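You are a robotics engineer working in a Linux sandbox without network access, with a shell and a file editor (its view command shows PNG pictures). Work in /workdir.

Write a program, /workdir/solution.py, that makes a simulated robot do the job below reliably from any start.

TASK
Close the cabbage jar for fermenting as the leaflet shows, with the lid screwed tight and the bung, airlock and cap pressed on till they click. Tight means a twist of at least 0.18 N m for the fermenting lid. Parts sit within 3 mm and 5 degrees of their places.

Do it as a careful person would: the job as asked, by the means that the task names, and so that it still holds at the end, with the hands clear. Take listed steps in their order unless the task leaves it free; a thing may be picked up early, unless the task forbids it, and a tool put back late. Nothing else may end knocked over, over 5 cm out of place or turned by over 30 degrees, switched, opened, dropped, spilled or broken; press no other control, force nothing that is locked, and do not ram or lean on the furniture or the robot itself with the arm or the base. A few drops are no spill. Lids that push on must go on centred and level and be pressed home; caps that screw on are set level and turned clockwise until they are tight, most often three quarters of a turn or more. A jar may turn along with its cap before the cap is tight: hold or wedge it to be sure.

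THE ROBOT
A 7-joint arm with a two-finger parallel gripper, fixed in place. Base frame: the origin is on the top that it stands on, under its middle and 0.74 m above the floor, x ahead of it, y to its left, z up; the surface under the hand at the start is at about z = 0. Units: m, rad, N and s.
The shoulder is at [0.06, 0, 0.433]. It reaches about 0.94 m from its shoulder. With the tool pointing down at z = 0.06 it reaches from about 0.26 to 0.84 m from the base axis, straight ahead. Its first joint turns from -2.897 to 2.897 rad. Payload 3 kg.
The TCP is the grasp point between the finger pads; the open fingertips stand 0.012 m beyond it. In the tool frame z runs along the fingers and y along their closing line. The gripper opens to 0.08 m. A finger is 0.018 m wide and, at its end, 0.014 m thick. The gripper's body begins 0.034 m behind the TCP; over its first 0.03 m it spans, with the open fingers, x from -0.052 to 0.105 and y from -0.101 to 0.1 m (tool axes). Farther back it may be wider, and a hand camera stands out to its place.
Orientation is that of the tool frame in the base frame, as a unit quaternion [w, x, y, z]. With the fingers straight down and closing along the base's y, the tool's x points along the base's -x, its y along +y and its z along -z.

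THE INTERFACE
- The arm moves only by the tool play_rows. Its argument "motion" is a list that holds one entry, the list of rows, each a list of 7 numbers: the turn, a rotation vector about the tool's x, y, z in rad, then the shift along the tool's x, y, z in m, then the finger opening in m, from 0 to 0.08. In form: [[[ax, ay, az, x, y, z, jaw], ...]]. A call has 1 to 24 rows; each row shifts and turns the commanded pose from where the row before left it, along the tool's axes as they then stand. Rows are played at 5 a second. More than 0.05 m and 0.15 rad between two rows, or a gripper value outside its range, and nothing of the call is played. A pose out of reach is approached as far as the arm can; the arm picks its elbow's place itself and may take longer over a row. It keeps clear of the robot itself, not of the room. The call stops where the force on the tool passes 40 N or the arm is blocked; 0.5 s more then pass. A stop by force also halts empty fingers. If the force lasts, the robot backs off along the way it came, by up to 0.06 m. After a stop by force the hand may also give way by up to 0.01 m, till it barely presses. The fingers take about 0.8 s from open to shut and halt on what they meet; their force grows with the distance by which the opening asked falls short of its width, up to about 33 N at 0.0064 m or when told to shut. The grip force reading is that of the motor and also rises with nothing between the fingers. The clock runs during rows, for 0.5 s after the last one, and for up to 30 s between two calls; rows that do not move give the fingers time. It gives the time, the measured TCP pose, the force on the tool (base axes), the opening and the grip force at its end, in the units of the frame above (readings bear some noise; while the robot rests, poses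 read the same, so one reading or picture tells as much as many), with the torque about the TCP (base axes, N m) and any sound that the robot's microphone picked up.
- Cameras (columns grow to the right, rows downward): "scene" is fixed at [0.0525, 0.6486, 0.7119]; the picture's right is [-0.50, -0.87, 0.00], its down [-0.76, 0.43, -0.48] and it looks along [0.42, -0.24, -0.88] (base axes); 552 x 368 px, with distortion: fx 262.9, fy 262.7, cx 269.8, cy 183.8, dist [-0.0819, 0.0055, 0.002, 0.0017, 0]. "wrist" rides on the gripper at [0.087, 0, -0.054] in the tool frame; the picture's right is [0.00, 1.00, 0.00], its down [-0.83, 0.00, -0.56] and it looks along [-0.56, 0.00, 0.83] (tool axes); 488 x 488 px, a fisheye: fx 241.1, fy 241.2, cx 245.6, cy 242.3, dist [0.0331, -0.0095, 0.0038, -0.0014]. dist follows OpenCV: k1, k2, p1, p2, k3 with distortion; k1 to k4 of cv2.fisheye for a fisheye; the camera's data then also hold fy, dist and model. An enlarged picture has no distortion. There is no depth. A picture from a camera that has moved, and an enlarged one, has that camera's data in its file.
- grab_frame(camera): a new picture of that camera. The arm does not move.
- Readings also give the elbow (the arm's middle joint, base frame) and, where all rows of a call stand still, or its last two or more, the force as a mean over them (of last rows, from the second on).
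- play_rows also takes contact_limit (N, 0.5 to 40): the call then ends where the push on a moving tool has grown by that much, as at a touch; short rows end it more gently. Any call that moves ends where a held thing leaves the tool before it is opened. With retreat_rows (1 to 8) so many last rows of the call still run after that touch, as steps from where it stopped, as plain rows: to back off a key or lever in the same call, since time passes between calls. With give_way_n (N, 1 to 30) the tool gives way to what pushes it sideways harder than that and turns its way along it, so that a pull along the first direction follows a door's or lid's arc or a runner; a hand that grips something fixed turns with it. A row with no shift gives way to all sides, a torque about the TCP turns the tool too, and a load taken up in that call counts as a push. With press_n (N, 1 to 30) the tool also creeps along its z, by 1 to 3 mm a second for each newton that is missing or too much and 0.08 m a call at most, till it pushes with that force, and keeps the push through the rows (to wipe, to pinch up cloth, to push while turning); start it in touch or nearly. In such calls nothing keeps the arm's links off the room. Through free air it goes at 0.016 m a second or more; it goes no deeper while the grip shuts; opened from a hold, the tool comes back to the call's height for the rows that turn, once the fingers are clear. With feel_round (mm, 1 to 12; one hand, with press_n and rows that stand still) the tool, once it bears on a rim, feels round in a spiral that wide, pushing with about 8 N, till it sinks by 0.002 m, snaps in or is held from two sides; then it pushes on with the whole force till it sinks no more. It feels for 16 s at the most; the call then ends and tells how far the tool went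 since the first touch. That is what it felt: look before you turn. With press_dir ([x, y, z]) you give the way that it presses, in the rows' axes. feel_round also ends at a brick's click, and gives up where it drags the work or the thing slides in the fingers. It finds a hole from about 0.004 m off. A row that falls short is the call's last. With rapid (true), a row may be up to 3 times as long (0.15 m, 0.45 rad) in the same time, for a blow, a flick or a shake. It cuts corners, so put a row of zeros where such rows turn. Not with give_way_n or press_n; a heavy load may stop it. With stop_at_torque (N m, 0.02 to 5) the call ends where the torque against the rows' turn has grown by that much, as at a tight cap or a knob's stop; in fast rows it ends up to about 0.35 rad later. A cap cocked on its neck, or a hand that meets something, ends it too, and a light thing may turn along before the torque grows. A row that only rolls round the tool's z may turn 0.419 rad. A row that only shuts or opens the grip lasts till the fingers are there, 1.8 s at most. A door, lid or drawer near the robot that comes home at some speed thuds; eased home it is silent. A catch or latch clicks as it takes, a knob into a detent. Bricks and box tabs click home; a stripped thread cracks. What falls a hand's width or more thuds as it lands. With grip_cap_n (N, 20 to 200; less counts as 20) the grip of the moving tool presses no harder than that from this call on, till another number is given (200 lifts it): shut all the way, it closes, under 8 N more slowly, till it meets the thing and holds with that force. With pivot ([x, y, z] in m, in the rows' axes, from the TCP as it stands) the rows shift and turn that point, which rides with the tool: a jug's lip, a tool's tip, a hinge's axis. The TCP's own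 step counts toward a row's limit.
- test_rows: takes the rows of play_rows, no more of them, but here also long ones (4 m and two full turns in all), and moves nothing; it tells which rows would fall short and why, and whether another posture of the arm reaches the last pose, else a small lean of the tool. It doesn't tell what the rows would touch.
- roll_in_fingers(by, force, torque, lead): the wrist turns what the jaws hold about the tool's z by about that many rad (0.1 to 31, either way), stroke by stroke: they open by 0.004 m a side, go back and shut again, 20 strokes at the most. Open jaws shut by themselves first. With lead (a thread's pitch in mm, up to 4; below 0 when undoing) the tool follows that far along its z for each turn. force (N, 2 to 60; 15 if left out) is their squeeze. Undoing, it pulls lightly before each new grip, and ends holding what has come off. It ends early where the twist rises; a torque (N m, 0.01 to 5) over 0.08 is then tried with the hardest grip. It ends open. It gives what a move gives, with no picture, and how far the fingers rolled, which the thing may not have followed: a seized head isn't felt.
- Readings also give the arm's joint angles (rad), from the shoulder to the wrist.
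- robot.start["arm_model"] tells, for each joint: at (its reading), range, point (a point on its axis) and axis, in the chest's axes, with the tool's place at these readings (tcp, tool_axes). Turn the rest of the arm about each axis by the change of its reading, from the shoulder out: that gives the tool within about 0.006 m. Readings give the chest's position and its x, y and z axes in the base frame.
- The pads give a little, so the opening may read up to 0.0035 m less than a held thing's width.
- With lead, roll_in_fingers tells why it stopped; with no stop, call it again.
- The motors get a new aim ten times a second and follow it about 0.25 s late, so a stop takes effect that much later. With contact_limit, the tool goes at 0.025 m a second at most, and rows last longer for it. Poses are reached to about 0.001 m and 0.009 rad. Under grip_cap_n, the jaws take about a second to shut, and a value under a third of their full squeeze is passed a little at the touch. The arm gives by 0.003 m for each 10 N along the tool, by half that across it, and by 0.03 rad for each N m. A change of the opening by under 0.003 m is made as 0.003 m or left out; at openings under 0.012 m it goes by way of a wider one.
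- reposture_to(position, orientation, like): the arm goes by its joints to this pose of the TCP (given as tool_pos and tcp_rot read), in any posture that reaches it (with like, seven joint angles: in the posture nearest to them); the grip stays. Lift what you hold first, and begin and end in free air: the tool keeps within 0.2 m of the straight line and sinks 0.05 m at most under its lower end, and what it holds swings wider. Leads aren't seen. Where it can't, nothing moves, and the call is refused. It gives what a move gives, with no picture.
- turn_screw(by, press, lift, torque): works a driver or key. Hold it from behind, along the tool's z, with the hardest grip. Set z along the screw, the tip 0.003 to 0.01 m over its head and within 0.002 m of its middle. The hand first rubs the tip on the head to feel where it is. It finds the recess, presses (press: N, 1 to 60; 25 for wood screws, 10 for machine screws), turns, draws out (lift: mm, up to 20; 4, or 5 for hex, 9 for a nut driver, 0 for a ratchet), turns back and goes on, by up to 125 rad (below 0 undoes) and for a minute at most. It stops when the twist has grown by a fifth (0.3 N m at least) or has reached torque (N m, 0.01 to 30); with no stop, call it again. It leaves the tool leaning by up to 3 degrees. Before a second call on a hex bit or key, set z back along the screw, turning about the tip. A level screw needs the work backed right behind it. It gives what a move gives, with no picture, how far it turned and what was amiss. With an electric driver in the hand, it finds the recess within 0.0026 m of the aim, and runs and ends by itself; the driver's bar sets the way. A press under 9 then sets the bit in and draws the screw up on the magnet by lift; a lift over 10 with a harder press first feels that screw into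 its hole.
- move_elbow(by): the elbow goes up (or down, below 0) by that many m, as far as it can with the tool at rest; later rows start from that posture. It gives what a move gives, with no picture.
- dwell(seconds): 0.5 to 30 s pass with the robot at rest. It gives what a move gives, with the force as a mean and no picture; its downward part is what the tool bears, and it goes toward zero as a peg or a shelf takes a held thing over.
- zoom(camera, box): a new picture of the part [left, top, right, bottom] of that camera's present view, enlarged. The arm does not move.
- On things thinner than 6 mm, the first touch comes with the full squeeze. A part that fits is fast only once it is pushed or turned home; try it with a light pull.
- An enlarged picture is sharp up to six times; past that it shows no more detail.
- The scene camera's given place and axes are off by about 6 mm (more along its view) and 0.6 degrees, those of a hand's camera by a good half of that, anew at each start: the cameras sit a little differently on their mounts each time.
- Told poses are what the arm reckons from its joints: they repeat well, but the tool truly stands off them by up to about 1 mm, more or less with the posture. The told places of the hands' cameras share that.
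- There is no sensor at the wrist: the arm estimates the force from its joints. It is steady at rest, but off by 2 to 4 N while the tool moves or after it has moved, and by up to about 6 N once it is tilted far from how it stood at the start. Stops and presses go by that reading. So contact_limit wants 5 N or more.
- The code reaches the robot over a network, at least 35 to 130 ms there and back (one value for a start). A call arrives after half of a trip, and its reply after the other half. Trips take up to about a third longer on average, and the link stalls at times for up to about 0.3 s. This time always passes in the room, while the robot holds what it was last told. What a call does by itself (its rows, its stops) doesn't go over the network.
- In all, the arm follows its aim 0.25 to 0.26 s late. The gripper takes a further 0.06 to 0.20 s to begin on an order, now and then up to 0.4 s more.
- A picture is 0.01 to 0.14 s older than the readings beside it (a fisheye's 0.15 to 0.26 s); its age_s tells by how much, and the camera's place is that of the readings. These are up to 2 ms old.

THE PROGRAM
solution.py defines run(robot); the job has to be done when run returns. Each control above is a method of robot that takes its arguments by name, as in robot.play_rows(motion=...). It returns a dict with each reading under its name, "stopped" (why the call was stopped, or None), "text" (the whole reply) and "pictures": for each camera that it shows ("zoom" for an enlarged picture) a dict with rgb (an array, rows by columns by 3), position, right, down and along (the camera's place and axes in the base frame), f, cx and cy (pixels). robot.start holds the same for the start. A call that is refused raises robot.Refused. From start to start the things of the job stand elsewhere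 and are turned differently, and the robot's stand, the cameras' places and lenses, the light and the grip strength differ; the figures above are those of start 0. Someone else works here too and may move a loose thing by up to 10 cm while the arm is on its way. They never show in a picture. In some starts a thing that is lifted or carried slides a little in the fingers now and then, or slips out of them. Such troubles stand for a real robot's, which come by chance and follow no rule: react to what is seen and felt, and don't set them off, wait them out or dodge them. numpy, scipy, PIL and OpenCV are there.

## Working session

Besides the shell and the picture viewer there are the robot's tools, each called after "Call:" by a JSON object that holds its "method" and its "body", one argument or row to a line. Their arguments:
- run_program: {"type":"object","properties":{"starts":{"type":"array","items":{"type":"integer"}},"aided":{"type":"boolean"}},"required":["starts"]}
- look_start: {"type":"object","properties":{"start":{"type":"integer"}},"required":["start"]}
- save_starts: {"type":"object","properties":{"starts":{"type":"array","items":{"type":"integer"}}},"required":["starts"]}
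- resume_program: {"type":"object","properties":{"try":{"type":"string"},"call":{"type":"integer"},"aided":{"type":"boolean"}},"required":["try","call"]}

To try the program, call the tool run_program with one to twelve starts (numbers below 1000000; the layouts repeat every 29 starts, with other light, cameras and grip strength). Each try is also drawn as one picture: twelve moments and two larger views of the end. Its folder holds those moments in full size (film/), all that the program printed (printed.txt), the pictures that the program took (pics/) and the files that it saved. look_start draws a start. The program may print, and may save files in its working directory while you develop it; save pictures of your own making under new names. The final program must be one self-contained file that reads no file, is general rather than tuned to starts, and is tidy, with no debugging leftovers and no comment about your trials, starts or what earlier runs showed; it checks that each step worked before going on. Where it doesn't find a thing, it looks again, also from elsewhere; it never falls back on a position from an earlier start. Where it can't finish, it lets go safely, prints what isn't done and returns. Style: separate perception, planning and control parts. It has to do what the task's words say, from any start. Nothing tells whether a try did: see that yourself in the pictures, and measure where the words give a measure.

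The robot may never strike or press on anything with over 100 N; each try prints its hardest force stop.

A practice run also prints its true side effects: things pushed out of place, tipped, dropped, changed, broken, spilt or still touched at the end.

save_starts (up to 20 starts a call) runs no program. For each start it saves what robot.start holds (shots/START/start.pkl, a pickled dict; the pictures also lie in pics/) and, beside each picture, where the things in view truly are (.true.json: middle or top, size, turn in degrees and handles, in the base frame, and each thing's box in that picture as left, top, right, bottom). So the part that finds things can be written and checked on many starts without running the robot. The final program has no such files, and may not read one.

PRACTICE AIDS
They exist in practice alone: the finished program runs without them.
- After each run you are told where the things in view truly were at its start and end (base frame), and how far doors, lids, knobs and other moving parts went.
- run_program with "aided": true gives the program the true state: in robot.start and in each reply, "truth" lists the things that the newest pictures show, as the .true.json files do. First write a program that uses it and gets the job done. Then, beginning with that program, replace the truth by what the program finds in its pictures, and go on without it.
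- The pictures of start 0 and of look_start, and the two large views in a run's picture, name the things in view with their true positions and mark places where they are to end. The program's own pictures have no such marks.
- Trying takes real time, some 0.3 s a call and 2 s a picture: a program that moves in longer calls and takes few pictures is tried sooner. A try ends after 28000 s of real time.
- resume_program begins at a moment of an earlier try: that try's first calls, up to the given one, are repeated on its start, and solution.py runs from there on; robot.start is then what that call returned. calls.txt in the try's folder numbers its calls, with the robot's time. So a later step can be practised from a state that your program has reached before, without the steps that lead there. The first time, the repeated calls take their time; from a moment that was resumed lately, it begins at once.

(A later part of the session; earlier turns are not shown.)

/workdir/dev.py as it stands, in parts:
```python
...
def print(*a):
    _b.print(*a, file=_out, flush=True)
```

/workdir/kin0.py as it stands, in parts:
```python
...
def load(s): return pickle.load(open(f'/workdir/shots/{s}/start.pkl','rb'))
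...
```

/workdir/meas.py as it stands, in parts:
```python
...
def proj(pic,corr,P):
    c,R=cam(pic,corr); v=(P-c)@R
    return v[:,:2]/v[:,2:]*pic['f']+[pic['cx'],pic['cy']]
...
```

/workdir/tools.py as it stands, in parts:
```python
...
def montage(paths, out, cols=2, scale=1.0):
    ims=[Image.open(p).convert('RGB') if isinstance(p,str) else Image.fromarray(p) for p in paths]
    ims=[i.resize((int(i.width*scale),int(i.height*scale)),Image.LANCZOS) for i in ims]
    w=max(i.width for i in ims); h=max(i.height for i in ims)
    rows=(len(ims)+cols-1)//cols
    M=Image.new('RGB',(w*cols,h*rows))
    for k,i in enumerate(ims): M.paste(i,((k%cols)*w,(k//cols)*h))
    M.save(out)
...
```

```bash
cd /workdir && cat runs/033_start10/dev.txt; grep -h refused runs/033*/dev.txt; cat > data.py <<'EOF'
import pickle,glob,numpy as np
def readlog(d):
    out=[]
    with open(d+'/log.pkl','rb') as f:
        while True:
            try: out.append(pickle.load(f))
            except (EOFError,pickle.UnpicklingError): break
    return out
def rundir(n,s): return glob.glob(f'/workdir/runs/{n:03d}_start{s}')[0]
def survey(s): return readlog(rundir(32 if s<8 else 33,s))
def pictures(log):
    out=[]
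    for name,k,r,tag in log:
        if isinstance(r,dict):
            for cam,p in (r.get('pictures') or {}).items(): out.append(dict(tag=tag,cam=k.get('camera',cam),zoom=cam=='zoom',pic=p,reply=r,truth={t['name']:t for t in r.get('truth') or []}))
    return out
def truth(log,first=True):
    T={}
    for name,k,r,tag in log:
        if isinstance(r,dict):
            for t in r.get('truth') or []:
                if first: T.setdefault(t['name'],t)
                else: T[t['name']]=t
    return T
EOF
python3 -c "
from data import *; from tools import montage
ims=[]
for s in (0,4,9):
    P=pictures(survey(s)); print([(p['tag'],p['cam'],p['zoom']) for p in P]); print(truth(survey(s)).get('kraut mixing bowl'),truth(survey(s)).get('green cabbage'),truth(survey(s)).get('kraut spoon'))
    ims+=[p['pic']['rgb'] for p in P if p['tag'].startswith('tour')][-4:]
montage(ims,'tmp/m1.png',4,1)"
```

```text
[0.393 0.256 0.38 ] [ True] [ 0.66 -0.32  0.    2.56 -0.    0.91  0.  ] [ 0.01 -0.   -0.02 -0.   -0.    0.   -0.  ] 2.7 [ 0.2 -0.8  0.4] None
[0.041 0.419 0.38 ] [ True] [ 1.62 -0.32  0.    2.56 -0.    0.91  0.  ] [ 0.03 -0.   -0.03  0.   -0.01 -0.    0.01] 6.1 [-0.5  0.1  0. ] None
[0.313 0.488 0.38 ] [ True] [ 1.09  0.06  0.    2.13 -0.    0.95  0.  ] [ 0.11  0.   -0.11 -0.    0.01  0.   -0.  ] 9.6 [-0.3  0.3 -0.1] None
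[0.432 0.194 0.38 ] [ True] [ 0.48 -0.32  0.    2.56 -0.    0.91  0.  ] [-0.01  0.    0.01 -0.    0.01 -0.   -0.01] 13.3 [-0.2  0.5 -0.2] None
[ 0.477 -0.054  0.38 ] [ True] [-0.13 -0.32  0.    2.56 -0.    0.91  0.  ] [ 0. -0. -0.  0. -0.  0.  0.] 16.1 [-0.3  0.6 -0.4] None
[ 0.344 -0.309  0.38 ] [ True] [-0.83 -0.32  0.    2.56 -0.    0.91  0.  ] [ 0.02 -0.   -0.02 -0.   -0.01  0.    0.01] 19.1 [-0.2  0.9 -0.3] None
[0.48  0.019 0.38 ] [ True] [ 0.05 -0.32  0.    2.56 -0.    0.91  0.  ] [-0.01  0.    0.01 -0.    0.   -0.    0.  ] 23.1 [0.3 0.1 0.1] None
refused [0.255 0.16  0.36 ] [ True] [-0.08 -1.26  0.81  2.98  0.78  1.38 -0.74] it found no way there; nothing moved
refused [0.255 0.16  0.3  ] [False] [-0.37 -1.67  1.24  2.98  1.25  1.73 -2.57] it found no way there; nothing moved
refused [0.255 0.16  0.3  ] [False] [-0.37 -1.67  1.24  2.98  1.25  1.73 -1.  ] it found no way there; nothing moved
refused [0.255 0.16  0.3  ] [False] [-0.37 -1.67  1.24  2.98  1.25  1.73  0.57] it found no way there; nothing moved
['airlock', 'airlock bell', 'airlock cap', 'cabbage jar', 'drying block', 'fermenting lid', 'follower disc', 'green cabbage', 'leaflet', 'rim seal', 'rubber bung', 'stoneware weight']
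refused [0.255 0.16  0.36 ] [ True] [-0.08 -1.26  0.81  2.98  0.78  1.38 -0.74] it found no way there; nothing moved
refused [0.255 0.16  0.3  ] [False] [-0.37 -1.67  1.24  2.98  1.25  1.73 -2.57] it found no way there; nothing moved
refused [0.255 0.16  0.3  ] [False] [-0.37 -1.67  1.24  2.98  1.25  1.73 -1.  ] it found no way there; nothing moved
refused [0.255 0.16  0.3  ] [False] [-0.37 -1.67  1.24  2.98  1.25  1.73  0.57] it found no way there; nothing moved
[('', 'scene', False), ('', 'wrist', False), ('tour 25', 'wrist', False), ('tour -10', 'wrist', False), ('tour -45', 'wrist', False), ('tour -85', 'wrist', False), ('jar 1', 'wrist', True), ('jar 1', 'wrist', False), ('jar 0', 'wrist', True), ('jar 0', 'wrist', False), ('jar -1', 'wrist', True), ('jar -1', 'wrist', False), ('scene', 'scene', False)]
None {'name': 'green cabbage', 'centre': [0.59, -0.12, 0.068], 'size': [0.155, 0.147, 0.137], 'yaw': -90.0, 'tilt': 0, 'foot_top_z': [0.0, 0.137]} {'name': 'kraut spoon', 'centre': [0.63, 0.06, 0.008], 'size': [0.299, 0.048, 0.016], 'yaw': -78.0, 'tilt': 0, 'foot_top_z': [0.0, 0.016], 'handles': [[0.618, 0.118, 0.006]]}
[('', 'scene', False), ('', 'wrist', False), ('tour 55', 'wrist', False), ('tour 25', 'wrist', False), ('tour -10', 'wrist', False), ('tour -45', 'wrist', False), ('tour -85', 'wrist', False), ('jar 1', 'wrist', True), ('jar 1', 'wrist', False), ('jar 0', 'wrist', True), ('jar 0', 'wrist', False), ('jar -1', 'wrist', True), ('jar -1', 'wrist', False), ('scene', 'scene', False)]
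None {'name': 'green cabbage', 'centre': [0.59, -0.32, 0.068], 'size': [0.155, 0.147, 0.137], 'yaw': -90.0, 'tilt': 0, 'foot_top_z': [0.0, 0.137]} {'name': 'kraut spoon', 'centre': [0.63, -0.14, 0.008], 'size': [0.299, 0.048, 0.016], 'yaw': -78.0, 'tilt': 0, 'foot_top_z': [0.0, 0.016], 'handles': [[0.618, -0.082, 0.006]]}
[('', 'scene', False), ('', 'wrist', False), ('tour 55', 'wrist', False), ('tour 25', 'wrist', False), ('tour -10', 'wrist', False), ('tour -45', 'wrist', False), ('tour -85', 'wrist', False), ('jar 1', 'wrist', True), ('jar 1', 'wrist', False), ('jar 0', 'wrist', True), ('jar 0', 'wrist', False), ('jar -1', 'wrist', True), ('jar -1', 'wrist', False), ('scene', 'scene', False)]
None {'name': 'green cabbage', 'centre': [0.262, -0.573, 0.068], 'size': [0.155, 0.147, 0.137], 'yaw': -135.0, 'tilt': 0, 'foot_top_z': [0.0, 0.137]} {'name': 'kraut spoon', 'centre': [0.417, -0.474, 0.008], 'size': [0.299, 0.048, 0.016], 'yaw': -123.0, 'tilt': 0, 'foot_top_z': [0.0, 0.016], 'handles': [[0.45, -0.424, 0.006]]}
```

View /workdir/tmp/m1.png

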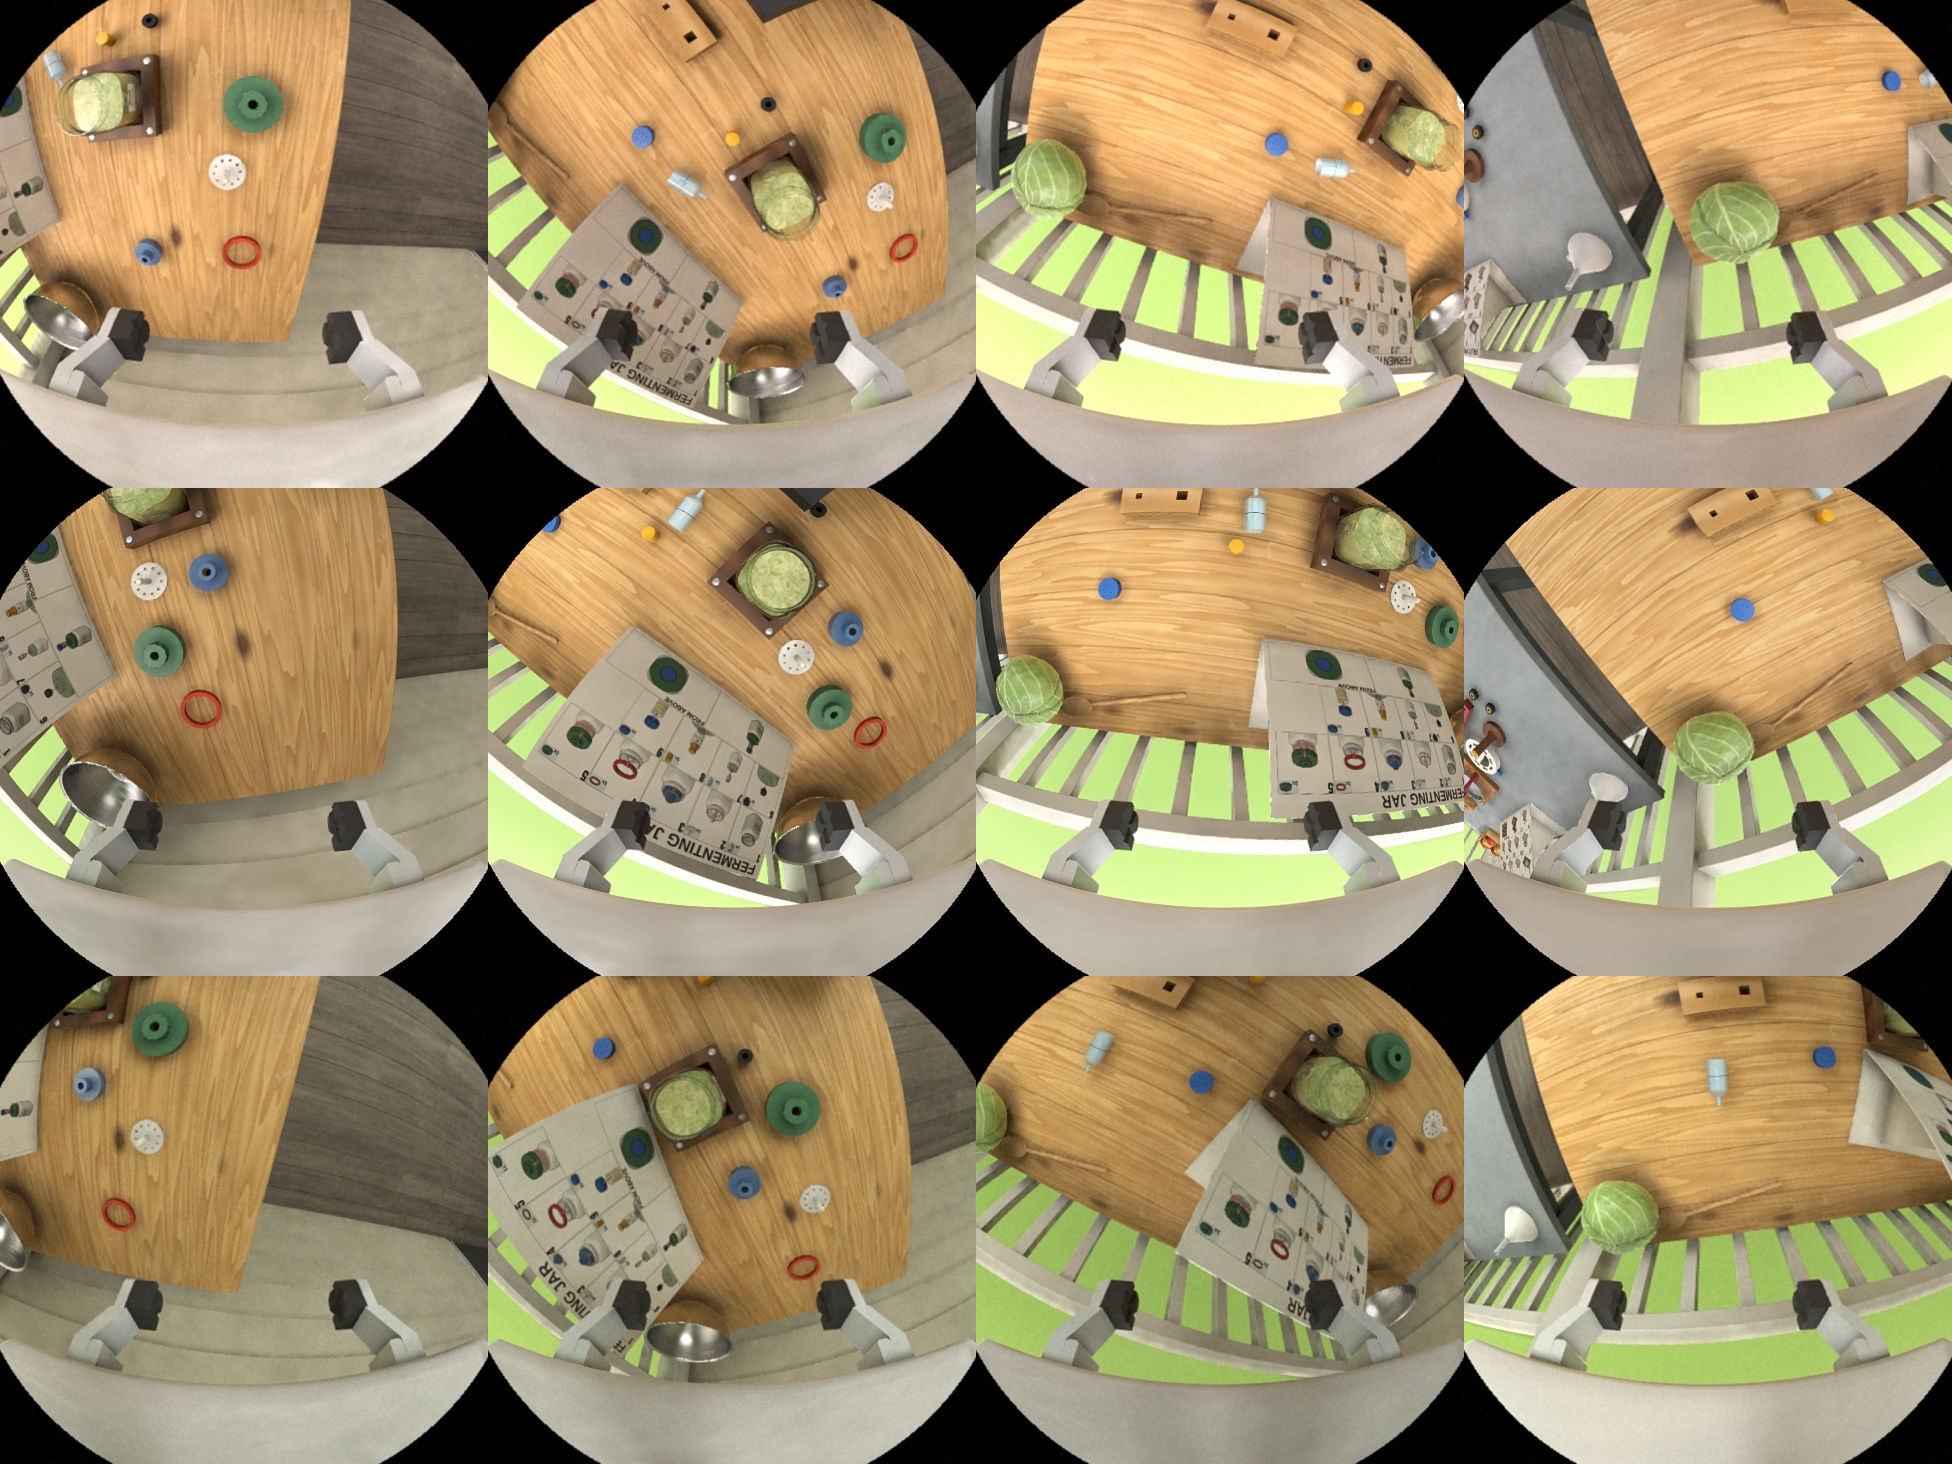

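```bash
cd /workdir && cat > colstat.py <<'EOF'
from data import *; import kin0, cv2
SP={'follower disc':(0.018,0.0035),'stoneware weight':(0.023,0.02),'rim seal':(0.0385,0.011),'fermenting lid':(0.035,0.025),'rubber bung':(0.008,0.02),'airlock':(0.008,0.017),'airlock bell':(0.005,0.025),'airlock cap':(0.008,0.015),'cabbage jar':(0.02,0.095),'green cabbage':(0.03,0.07),'drying block':(0.015,0.022),'leaflet':(0.02,0.15)}
def feat(rgb):
    l=np.log(rgb.astype(np.float32)+6); return np.stack([l[...,0]-l[...,1],l[...,2]-l[...,1],l[...,1]],-1)
acc={}; W=[]
for s in range(15):
    ws=[]
    for P in pictures(survey(s)):
        if P['zoom']: continue
        pic=P['pic']; F=feat(pic['rgb'])
        m=(F[...,0]>0.12)&(F[...,0]<0.6)&(F[...,1]<-0.25)&(F[...,1]>-1.0)&(F[...,2]>4.0)
        if m.sum()<3000: continue
        w=np.median(F[m],0); ws.append((P['cam'][0],np.round(w,2).tolist())); W.append(w)
        acc.setdefault((P['cam'],'wood'),[]).extend((F[m]-w)[::500])
        for n,t in P['truth'].items():
            if n not in SP: continue
            a=np.arange(12)*np.pi/6; r,z=SP[n]; Q=np.c_[t['centre'][0]+r*np.cos(a),t['centre'][1]+r*np.sin(a),np.full(12,z)]
            u=kin0.proj(pic,Q)
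            if not np.isfinite(u).all() or u.min()<2 or u[:,0].max()>F.shape[1]-3 or u[:,1].max()>F.shape[0]-3: continue
            u=np.round(u).astype(int); acc.setdefault((P['cam'],n),[]).append(np.median(F[u[:,1],u[:,0]],0)-w)
    print(s,ws[0],ws[2:5])
for k in sorted(acc):
    v=np.array(acc[k]); print(k,len(v),' '.join(str(np.round(np.percentile(v[:,i],[4,20,50,80,96]),2)) for i in range(3)))
EOF
python3 colstat.py
```

```text
0 ('s', [0.25999999046325684, -0.4300000071525574, 5.0]) [('w', [0.27000001072883606, -0.4300000071525574, 5.139999866485596]), ('w', [0.2800000011920929, -0.4399999976158142, 5.090000152587891]), ('w', [0.2800000011920929, -0.4300000071525574, 5.190000057220459])]
1 ('s', [0.2800000011920929, -0.46000000834465027, 4.929999828338623]) [('w', [0.23000000417232513, -0.4300000071525574, 4.909999847412109]), ('w', [0.23000000417232513, -0.4300000071525574, 4.949999809265137]), ('w', [0.23000000417232513, -0.4300000071525574, 4.909999847412109])]
2 ('s', [0.2199999988079071, -0.4399999976158142, 4.960000038146973]) [('w', [0.23000000417232513, -0.4099999964237213, 5.0]), ('w', [0.23000000417232513, -0.4099999964237213, 4.96999979019165]), ('w', [0.23000000417232513, -0.4099999964237213, 4.980000019073486])]
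3 ('s', [0.30000001192092896, -0.49000000953674316, 4.679999828338623]) [('w', [0.3100000023841858, -0.47999998927116394, 4.920000076293945]), ('w', [0.3100000023841858, -0.47999998927116394, 4.889999866485596]), ('w', [0.30000001192092896, -0.47999998927116394, 4.949999809265137])]
4 ('s', [0.27000001072883606, -0.49000000953674316, 4.929999828338623]) [('w', [0.25, -0.44999998807907104, 4.929999828338623]), ('w', [0.25, -0.44999998807907104, 4.949999809265137]), ('w', [0.25, -0.44999998807907104, 5.0])]
5 ('s', [0.23999999463558197, -0.44999998807907104, 4.940000057220459]) [('w', [0.23000000417232513, -0.46000000834465027, 5.0]), ('w', [0.23000000417232513, -0.46000000834465027, 5.0]), ('w', [0.23999999463558197, -0.46000000834465027, 4.909999847412109])]
6 ('s', [0.25, -0.5099999904632568, 4.929999828338623]) [('w', [0.27000001072883606, -0.5299999713897705, 4.929999828338623]), ('w', [0.27000001072883606, -0.5199999809265137, 4.960000038146973]), ('w', [0.27000001072883606, -0.5199999809265137, 4.880000114440918])]
7 ('s', [0.23999999463558197, -0.44999998807907104, 5.110000133514404]) [('w', [0.25999999046325684, -0.4699999988079071, 4.929999828338623]), ('w', [0.25999999046325684, -0.4699999988079071, 4.960000038146973]), ('w', [0.27000001072883606, -0.4699999988079071, 4.96999979019165])]
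8 ('s', [0.25999999046325684, -0.5, 4.739999771118164]) [('w', [0.1899999976158142, -0.4699999988079071, 4.809999942779541]), ('w', [0.20000000298023224, -0.46000000834465027, 4.849999904632568]), ('w', [0.20999999344348907, -0.46000000834465027, 4.730000019073486])]
9 ('s', [0.2800000011920929, -0.5199999809265137, 4.909999847412109]) [('w', [0.23000000417232513, -0.5099999904632568, 4.960000038146973]), ('w', [0.23000000417232513, -0.5, 4.949999809265137]), ('w', [0.23999999463558197, -0.5, 4.920000076293945])]
10 ('s', [0.2199999988079071, -0.44999998807907104, 4.929999828338623]) [('w', [0.23000000417232513, -0.5099999904632568, 4.869999885559082]), ('w', [0.23000000417232513, -0.5, 4.809999942779541]), ('w', [0.23000000417232513, -0.5, 4.760000228881836])]
11 ('s', [0.23000000417232513, -0.36000001430511475, 5.0]) [('w', [0.1899999976158142, -0.3400000035762787, 5.079999923706055]), ('w', [0.1899999976158142, -0.3400000035762787, 5.010000228881836]), ('w', [0.1899999976158142, -0.3400000035762787, 5.110000133514404])]
12 ('s', [0.23000000417232513, -0.4000000059604645, 4.739999771118164]) [('w', [0.20999999344348907, -0.3799999952316284, 4.889999866485596]), ('w', [0.20999999344348907, -0.3799999952316284, 4.909999847412109]), ('w', [0.20999999344348907, -0.3799999952316284, 4.869999885559082])]
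13 ('s', [0.23999999463558197, -0.4099999964237213, 5.010000228881836]) [('w', [0.23999999463558197, -0.4300000071525574, 4.960000038146973]), ('w', [0.23999999463558197, -0.41999998688697815, 4.960000038146973]), ('w', [0.23999999463558197, -0.41999998688697815, 4.960000038146973])]
14 ('s', [0.23999999463558197, -0.41999998688697815, 4.960000038146973]) [('w', [0.23000000417232513, -0.4399999976158142, 5.010000228881836]), ('w', [0.23000000417232513, -0.44999998807907104, 4.96999979019165]), ('w', [0.23000000417232513, -0.44999998807907104, 5.039999961853027])]
('scene', 'airlock') 30 [-0.37 -0.35 -0.34 -0.31 -0.26] [0.38 0.39 0.44 0.46 0.52] [0.01 0.09 0.21 0.37 0.55]
('scene', 'airlock bell') 30 [-0.04  0.04  0.08  0.15  0.22] [-1.14 -0.88 -0.56 -0.42 -0.37] [-0.72 -0.45 -0.19  0.13  0.38]
('scene', 'airlock cap') 30 [-0.75 -0.7  -0.62 -0.53 -0.45] [0.78 0.83 0.88 0.92 0.95] [-0.45 -0.36 -0.22 -0.14  0.07]
('scene', 'cabbage jar') 27 [-0.33 -0.31 -0.3  -0.29 -0.26] [-0.01  0.02  0.07  0.13  0.14] [-0.02  0.12  0.23  0.32  0.43]
('scene', 'drying block') 14 [-0.02 -0.    0.01  0.03  0.03] [-0.03 -0.02  0.02  0.06  0.08] [-0.37 -0.14  0.02  0.1   0.26]
('scene', 'fermenting lid') 30 [-0.62 -0.6  -0.59 -0.54 -0.51] [0.07 0.1  0.14 0.18 0.22] [-0.45 -0.41 -0.29 -0.23 -0.09]
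('scene', 'follower disc') 30 [-0.23 -0.22 -0.21 -0.21 -0.19] [0.33 0.36 0.37 0.39 0.39] [0.11 0.21 0.33 0.39 0.43]
('scene', 'leaflet') 20 [-0.21 -0.2  -0.19 -0.18 -0.17] [0.28 0.3  0.32 0.34 0.35] [-0.07 -0.02  0.06  0.18  0.28]
('scene', 'rim seal') 26 [0.12 0.15 0.5  0.68 0.8 ] [-0.1  -0.06  0.02  0.07  0.19] [-1.03 -0.87 -0.63 -0.42 -0.18]
('scene', 'rubber bung') 30 [-0.16 -0.1  -0.03 -0.02  0.06] [-0.01  0.07  0.11  0.27  0.36] [-1.76 -1.37 -1.15 -0.81 -0.34]
('scene', 'stoneware weight') 30 [-0.48 -0.47 -0.41 -0.35 -0.31] [0.56 0.59 0.63 0.66 0.68] [-0.5  -0.42 -0.3  -0.18 -0.07]
('scene', 'wood') 4295 [-0.05 -0.02  0.    0.02  0.05] [-0.08 -0.03 -0.    0.03  0.09] [-0.58 -0.19 -0.01  0.12  0.27]
('wrist', 'airlock') 94 [-0.36 -0.35 -0.34 -0.32 -0.23] [0.39 0.42 0.44 0.47 0.5 ] [-3.13  0.22  0.33  0.43  0.54]
('wrist', 'airlock bell') 89 [-0.21  0.02  0.06  0.07  0.12] [-1.01 -0.87 -0.73 -0.45  0.43] [-3.15 -0.04  0.09  0.18  0.28]
('wrist', 'airlock cap') 86 [-0.75 -0.72 -0.67 -0.55 -0.27] [0.52 0.83 0.89 0.93 0.94] [-3.04 -0.37 -0.27 -0.18 -0.06]
('wrist', 'cabbage jar') 85 [-0.3  -0.28 -0.26 -0.26 -0.25] [0.01 0.02 0.05 0.07 0.12] [0.11 0.18 0.23 0.27 0.32]
('wrist', 'drying block') 61 [-0.14 -0.02 -0.    0.02  0.03] [-0.04  0.    0.03  0.12  0.29] [-1.99 -1.28 -0.05  0.06  0.26]
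('wrist', 'fermenting lid') 106 [-0.64 -0.63 -0.6  -0.54 -0.43] [0.09 0.12 0.14 0.18 0.25] [-0.43 -0.35 -0.28 -0.19 -0.07]
('wrist', 'follower disc') 105 [-0.24 -0.22 -0.22 -0.21 -0.2 ] [0.32 0.36 0.38 0.38 0.39] [0.05 0.24 0.29 0.35 0.42]
('wrist', 'green cabbage') 18 [-0.4  -0.39 -0.37 -0.36 -0.36] [-0.09 -0.07 -0.03 -0.    0.03] [0.03 0.06 0.12 0.16 0.22]
('wrist', 'leaflet') 55 [-0.22 -0.21 -0.19 -0.18 -0.16] [0.23 0.29 0.32 0.34 0.38] [-2.76 -0.43  0.05  0.2   0.35]
('wrist', 'rim seal') 95 [-0.19  0.26  0.5   0.66  0.7 ] [-0.02  0.01  0.03  0.08  0.37] [-1.66 -0.72 -0.58 -0.35 -0.2 ]
('wrist', 'rubber bung') 106 [-0.23 -0.21 -0.18 -0.13 -0.06] [0.2  0.29 0.37 0.41 0.44] [-2.99 -1.34 -1.17 -1.02 -0.91]
('wrist', 'stoneware weight') 105 [-0.51 -0.49 -0.45 -0.4  -0.3 ] [0.53 0.61 0.66 0.68 0.7 ] [-0.45 -0.36 -0.3  -0.2   0.04]
('wrist', 'wood') 23073 [-0.05 -0.02  0.    0.02  0.05] [-0.07 -0.03 -0.    0.03  0.09] [-0.58 -0.17  0.    0.11  0.22]
```

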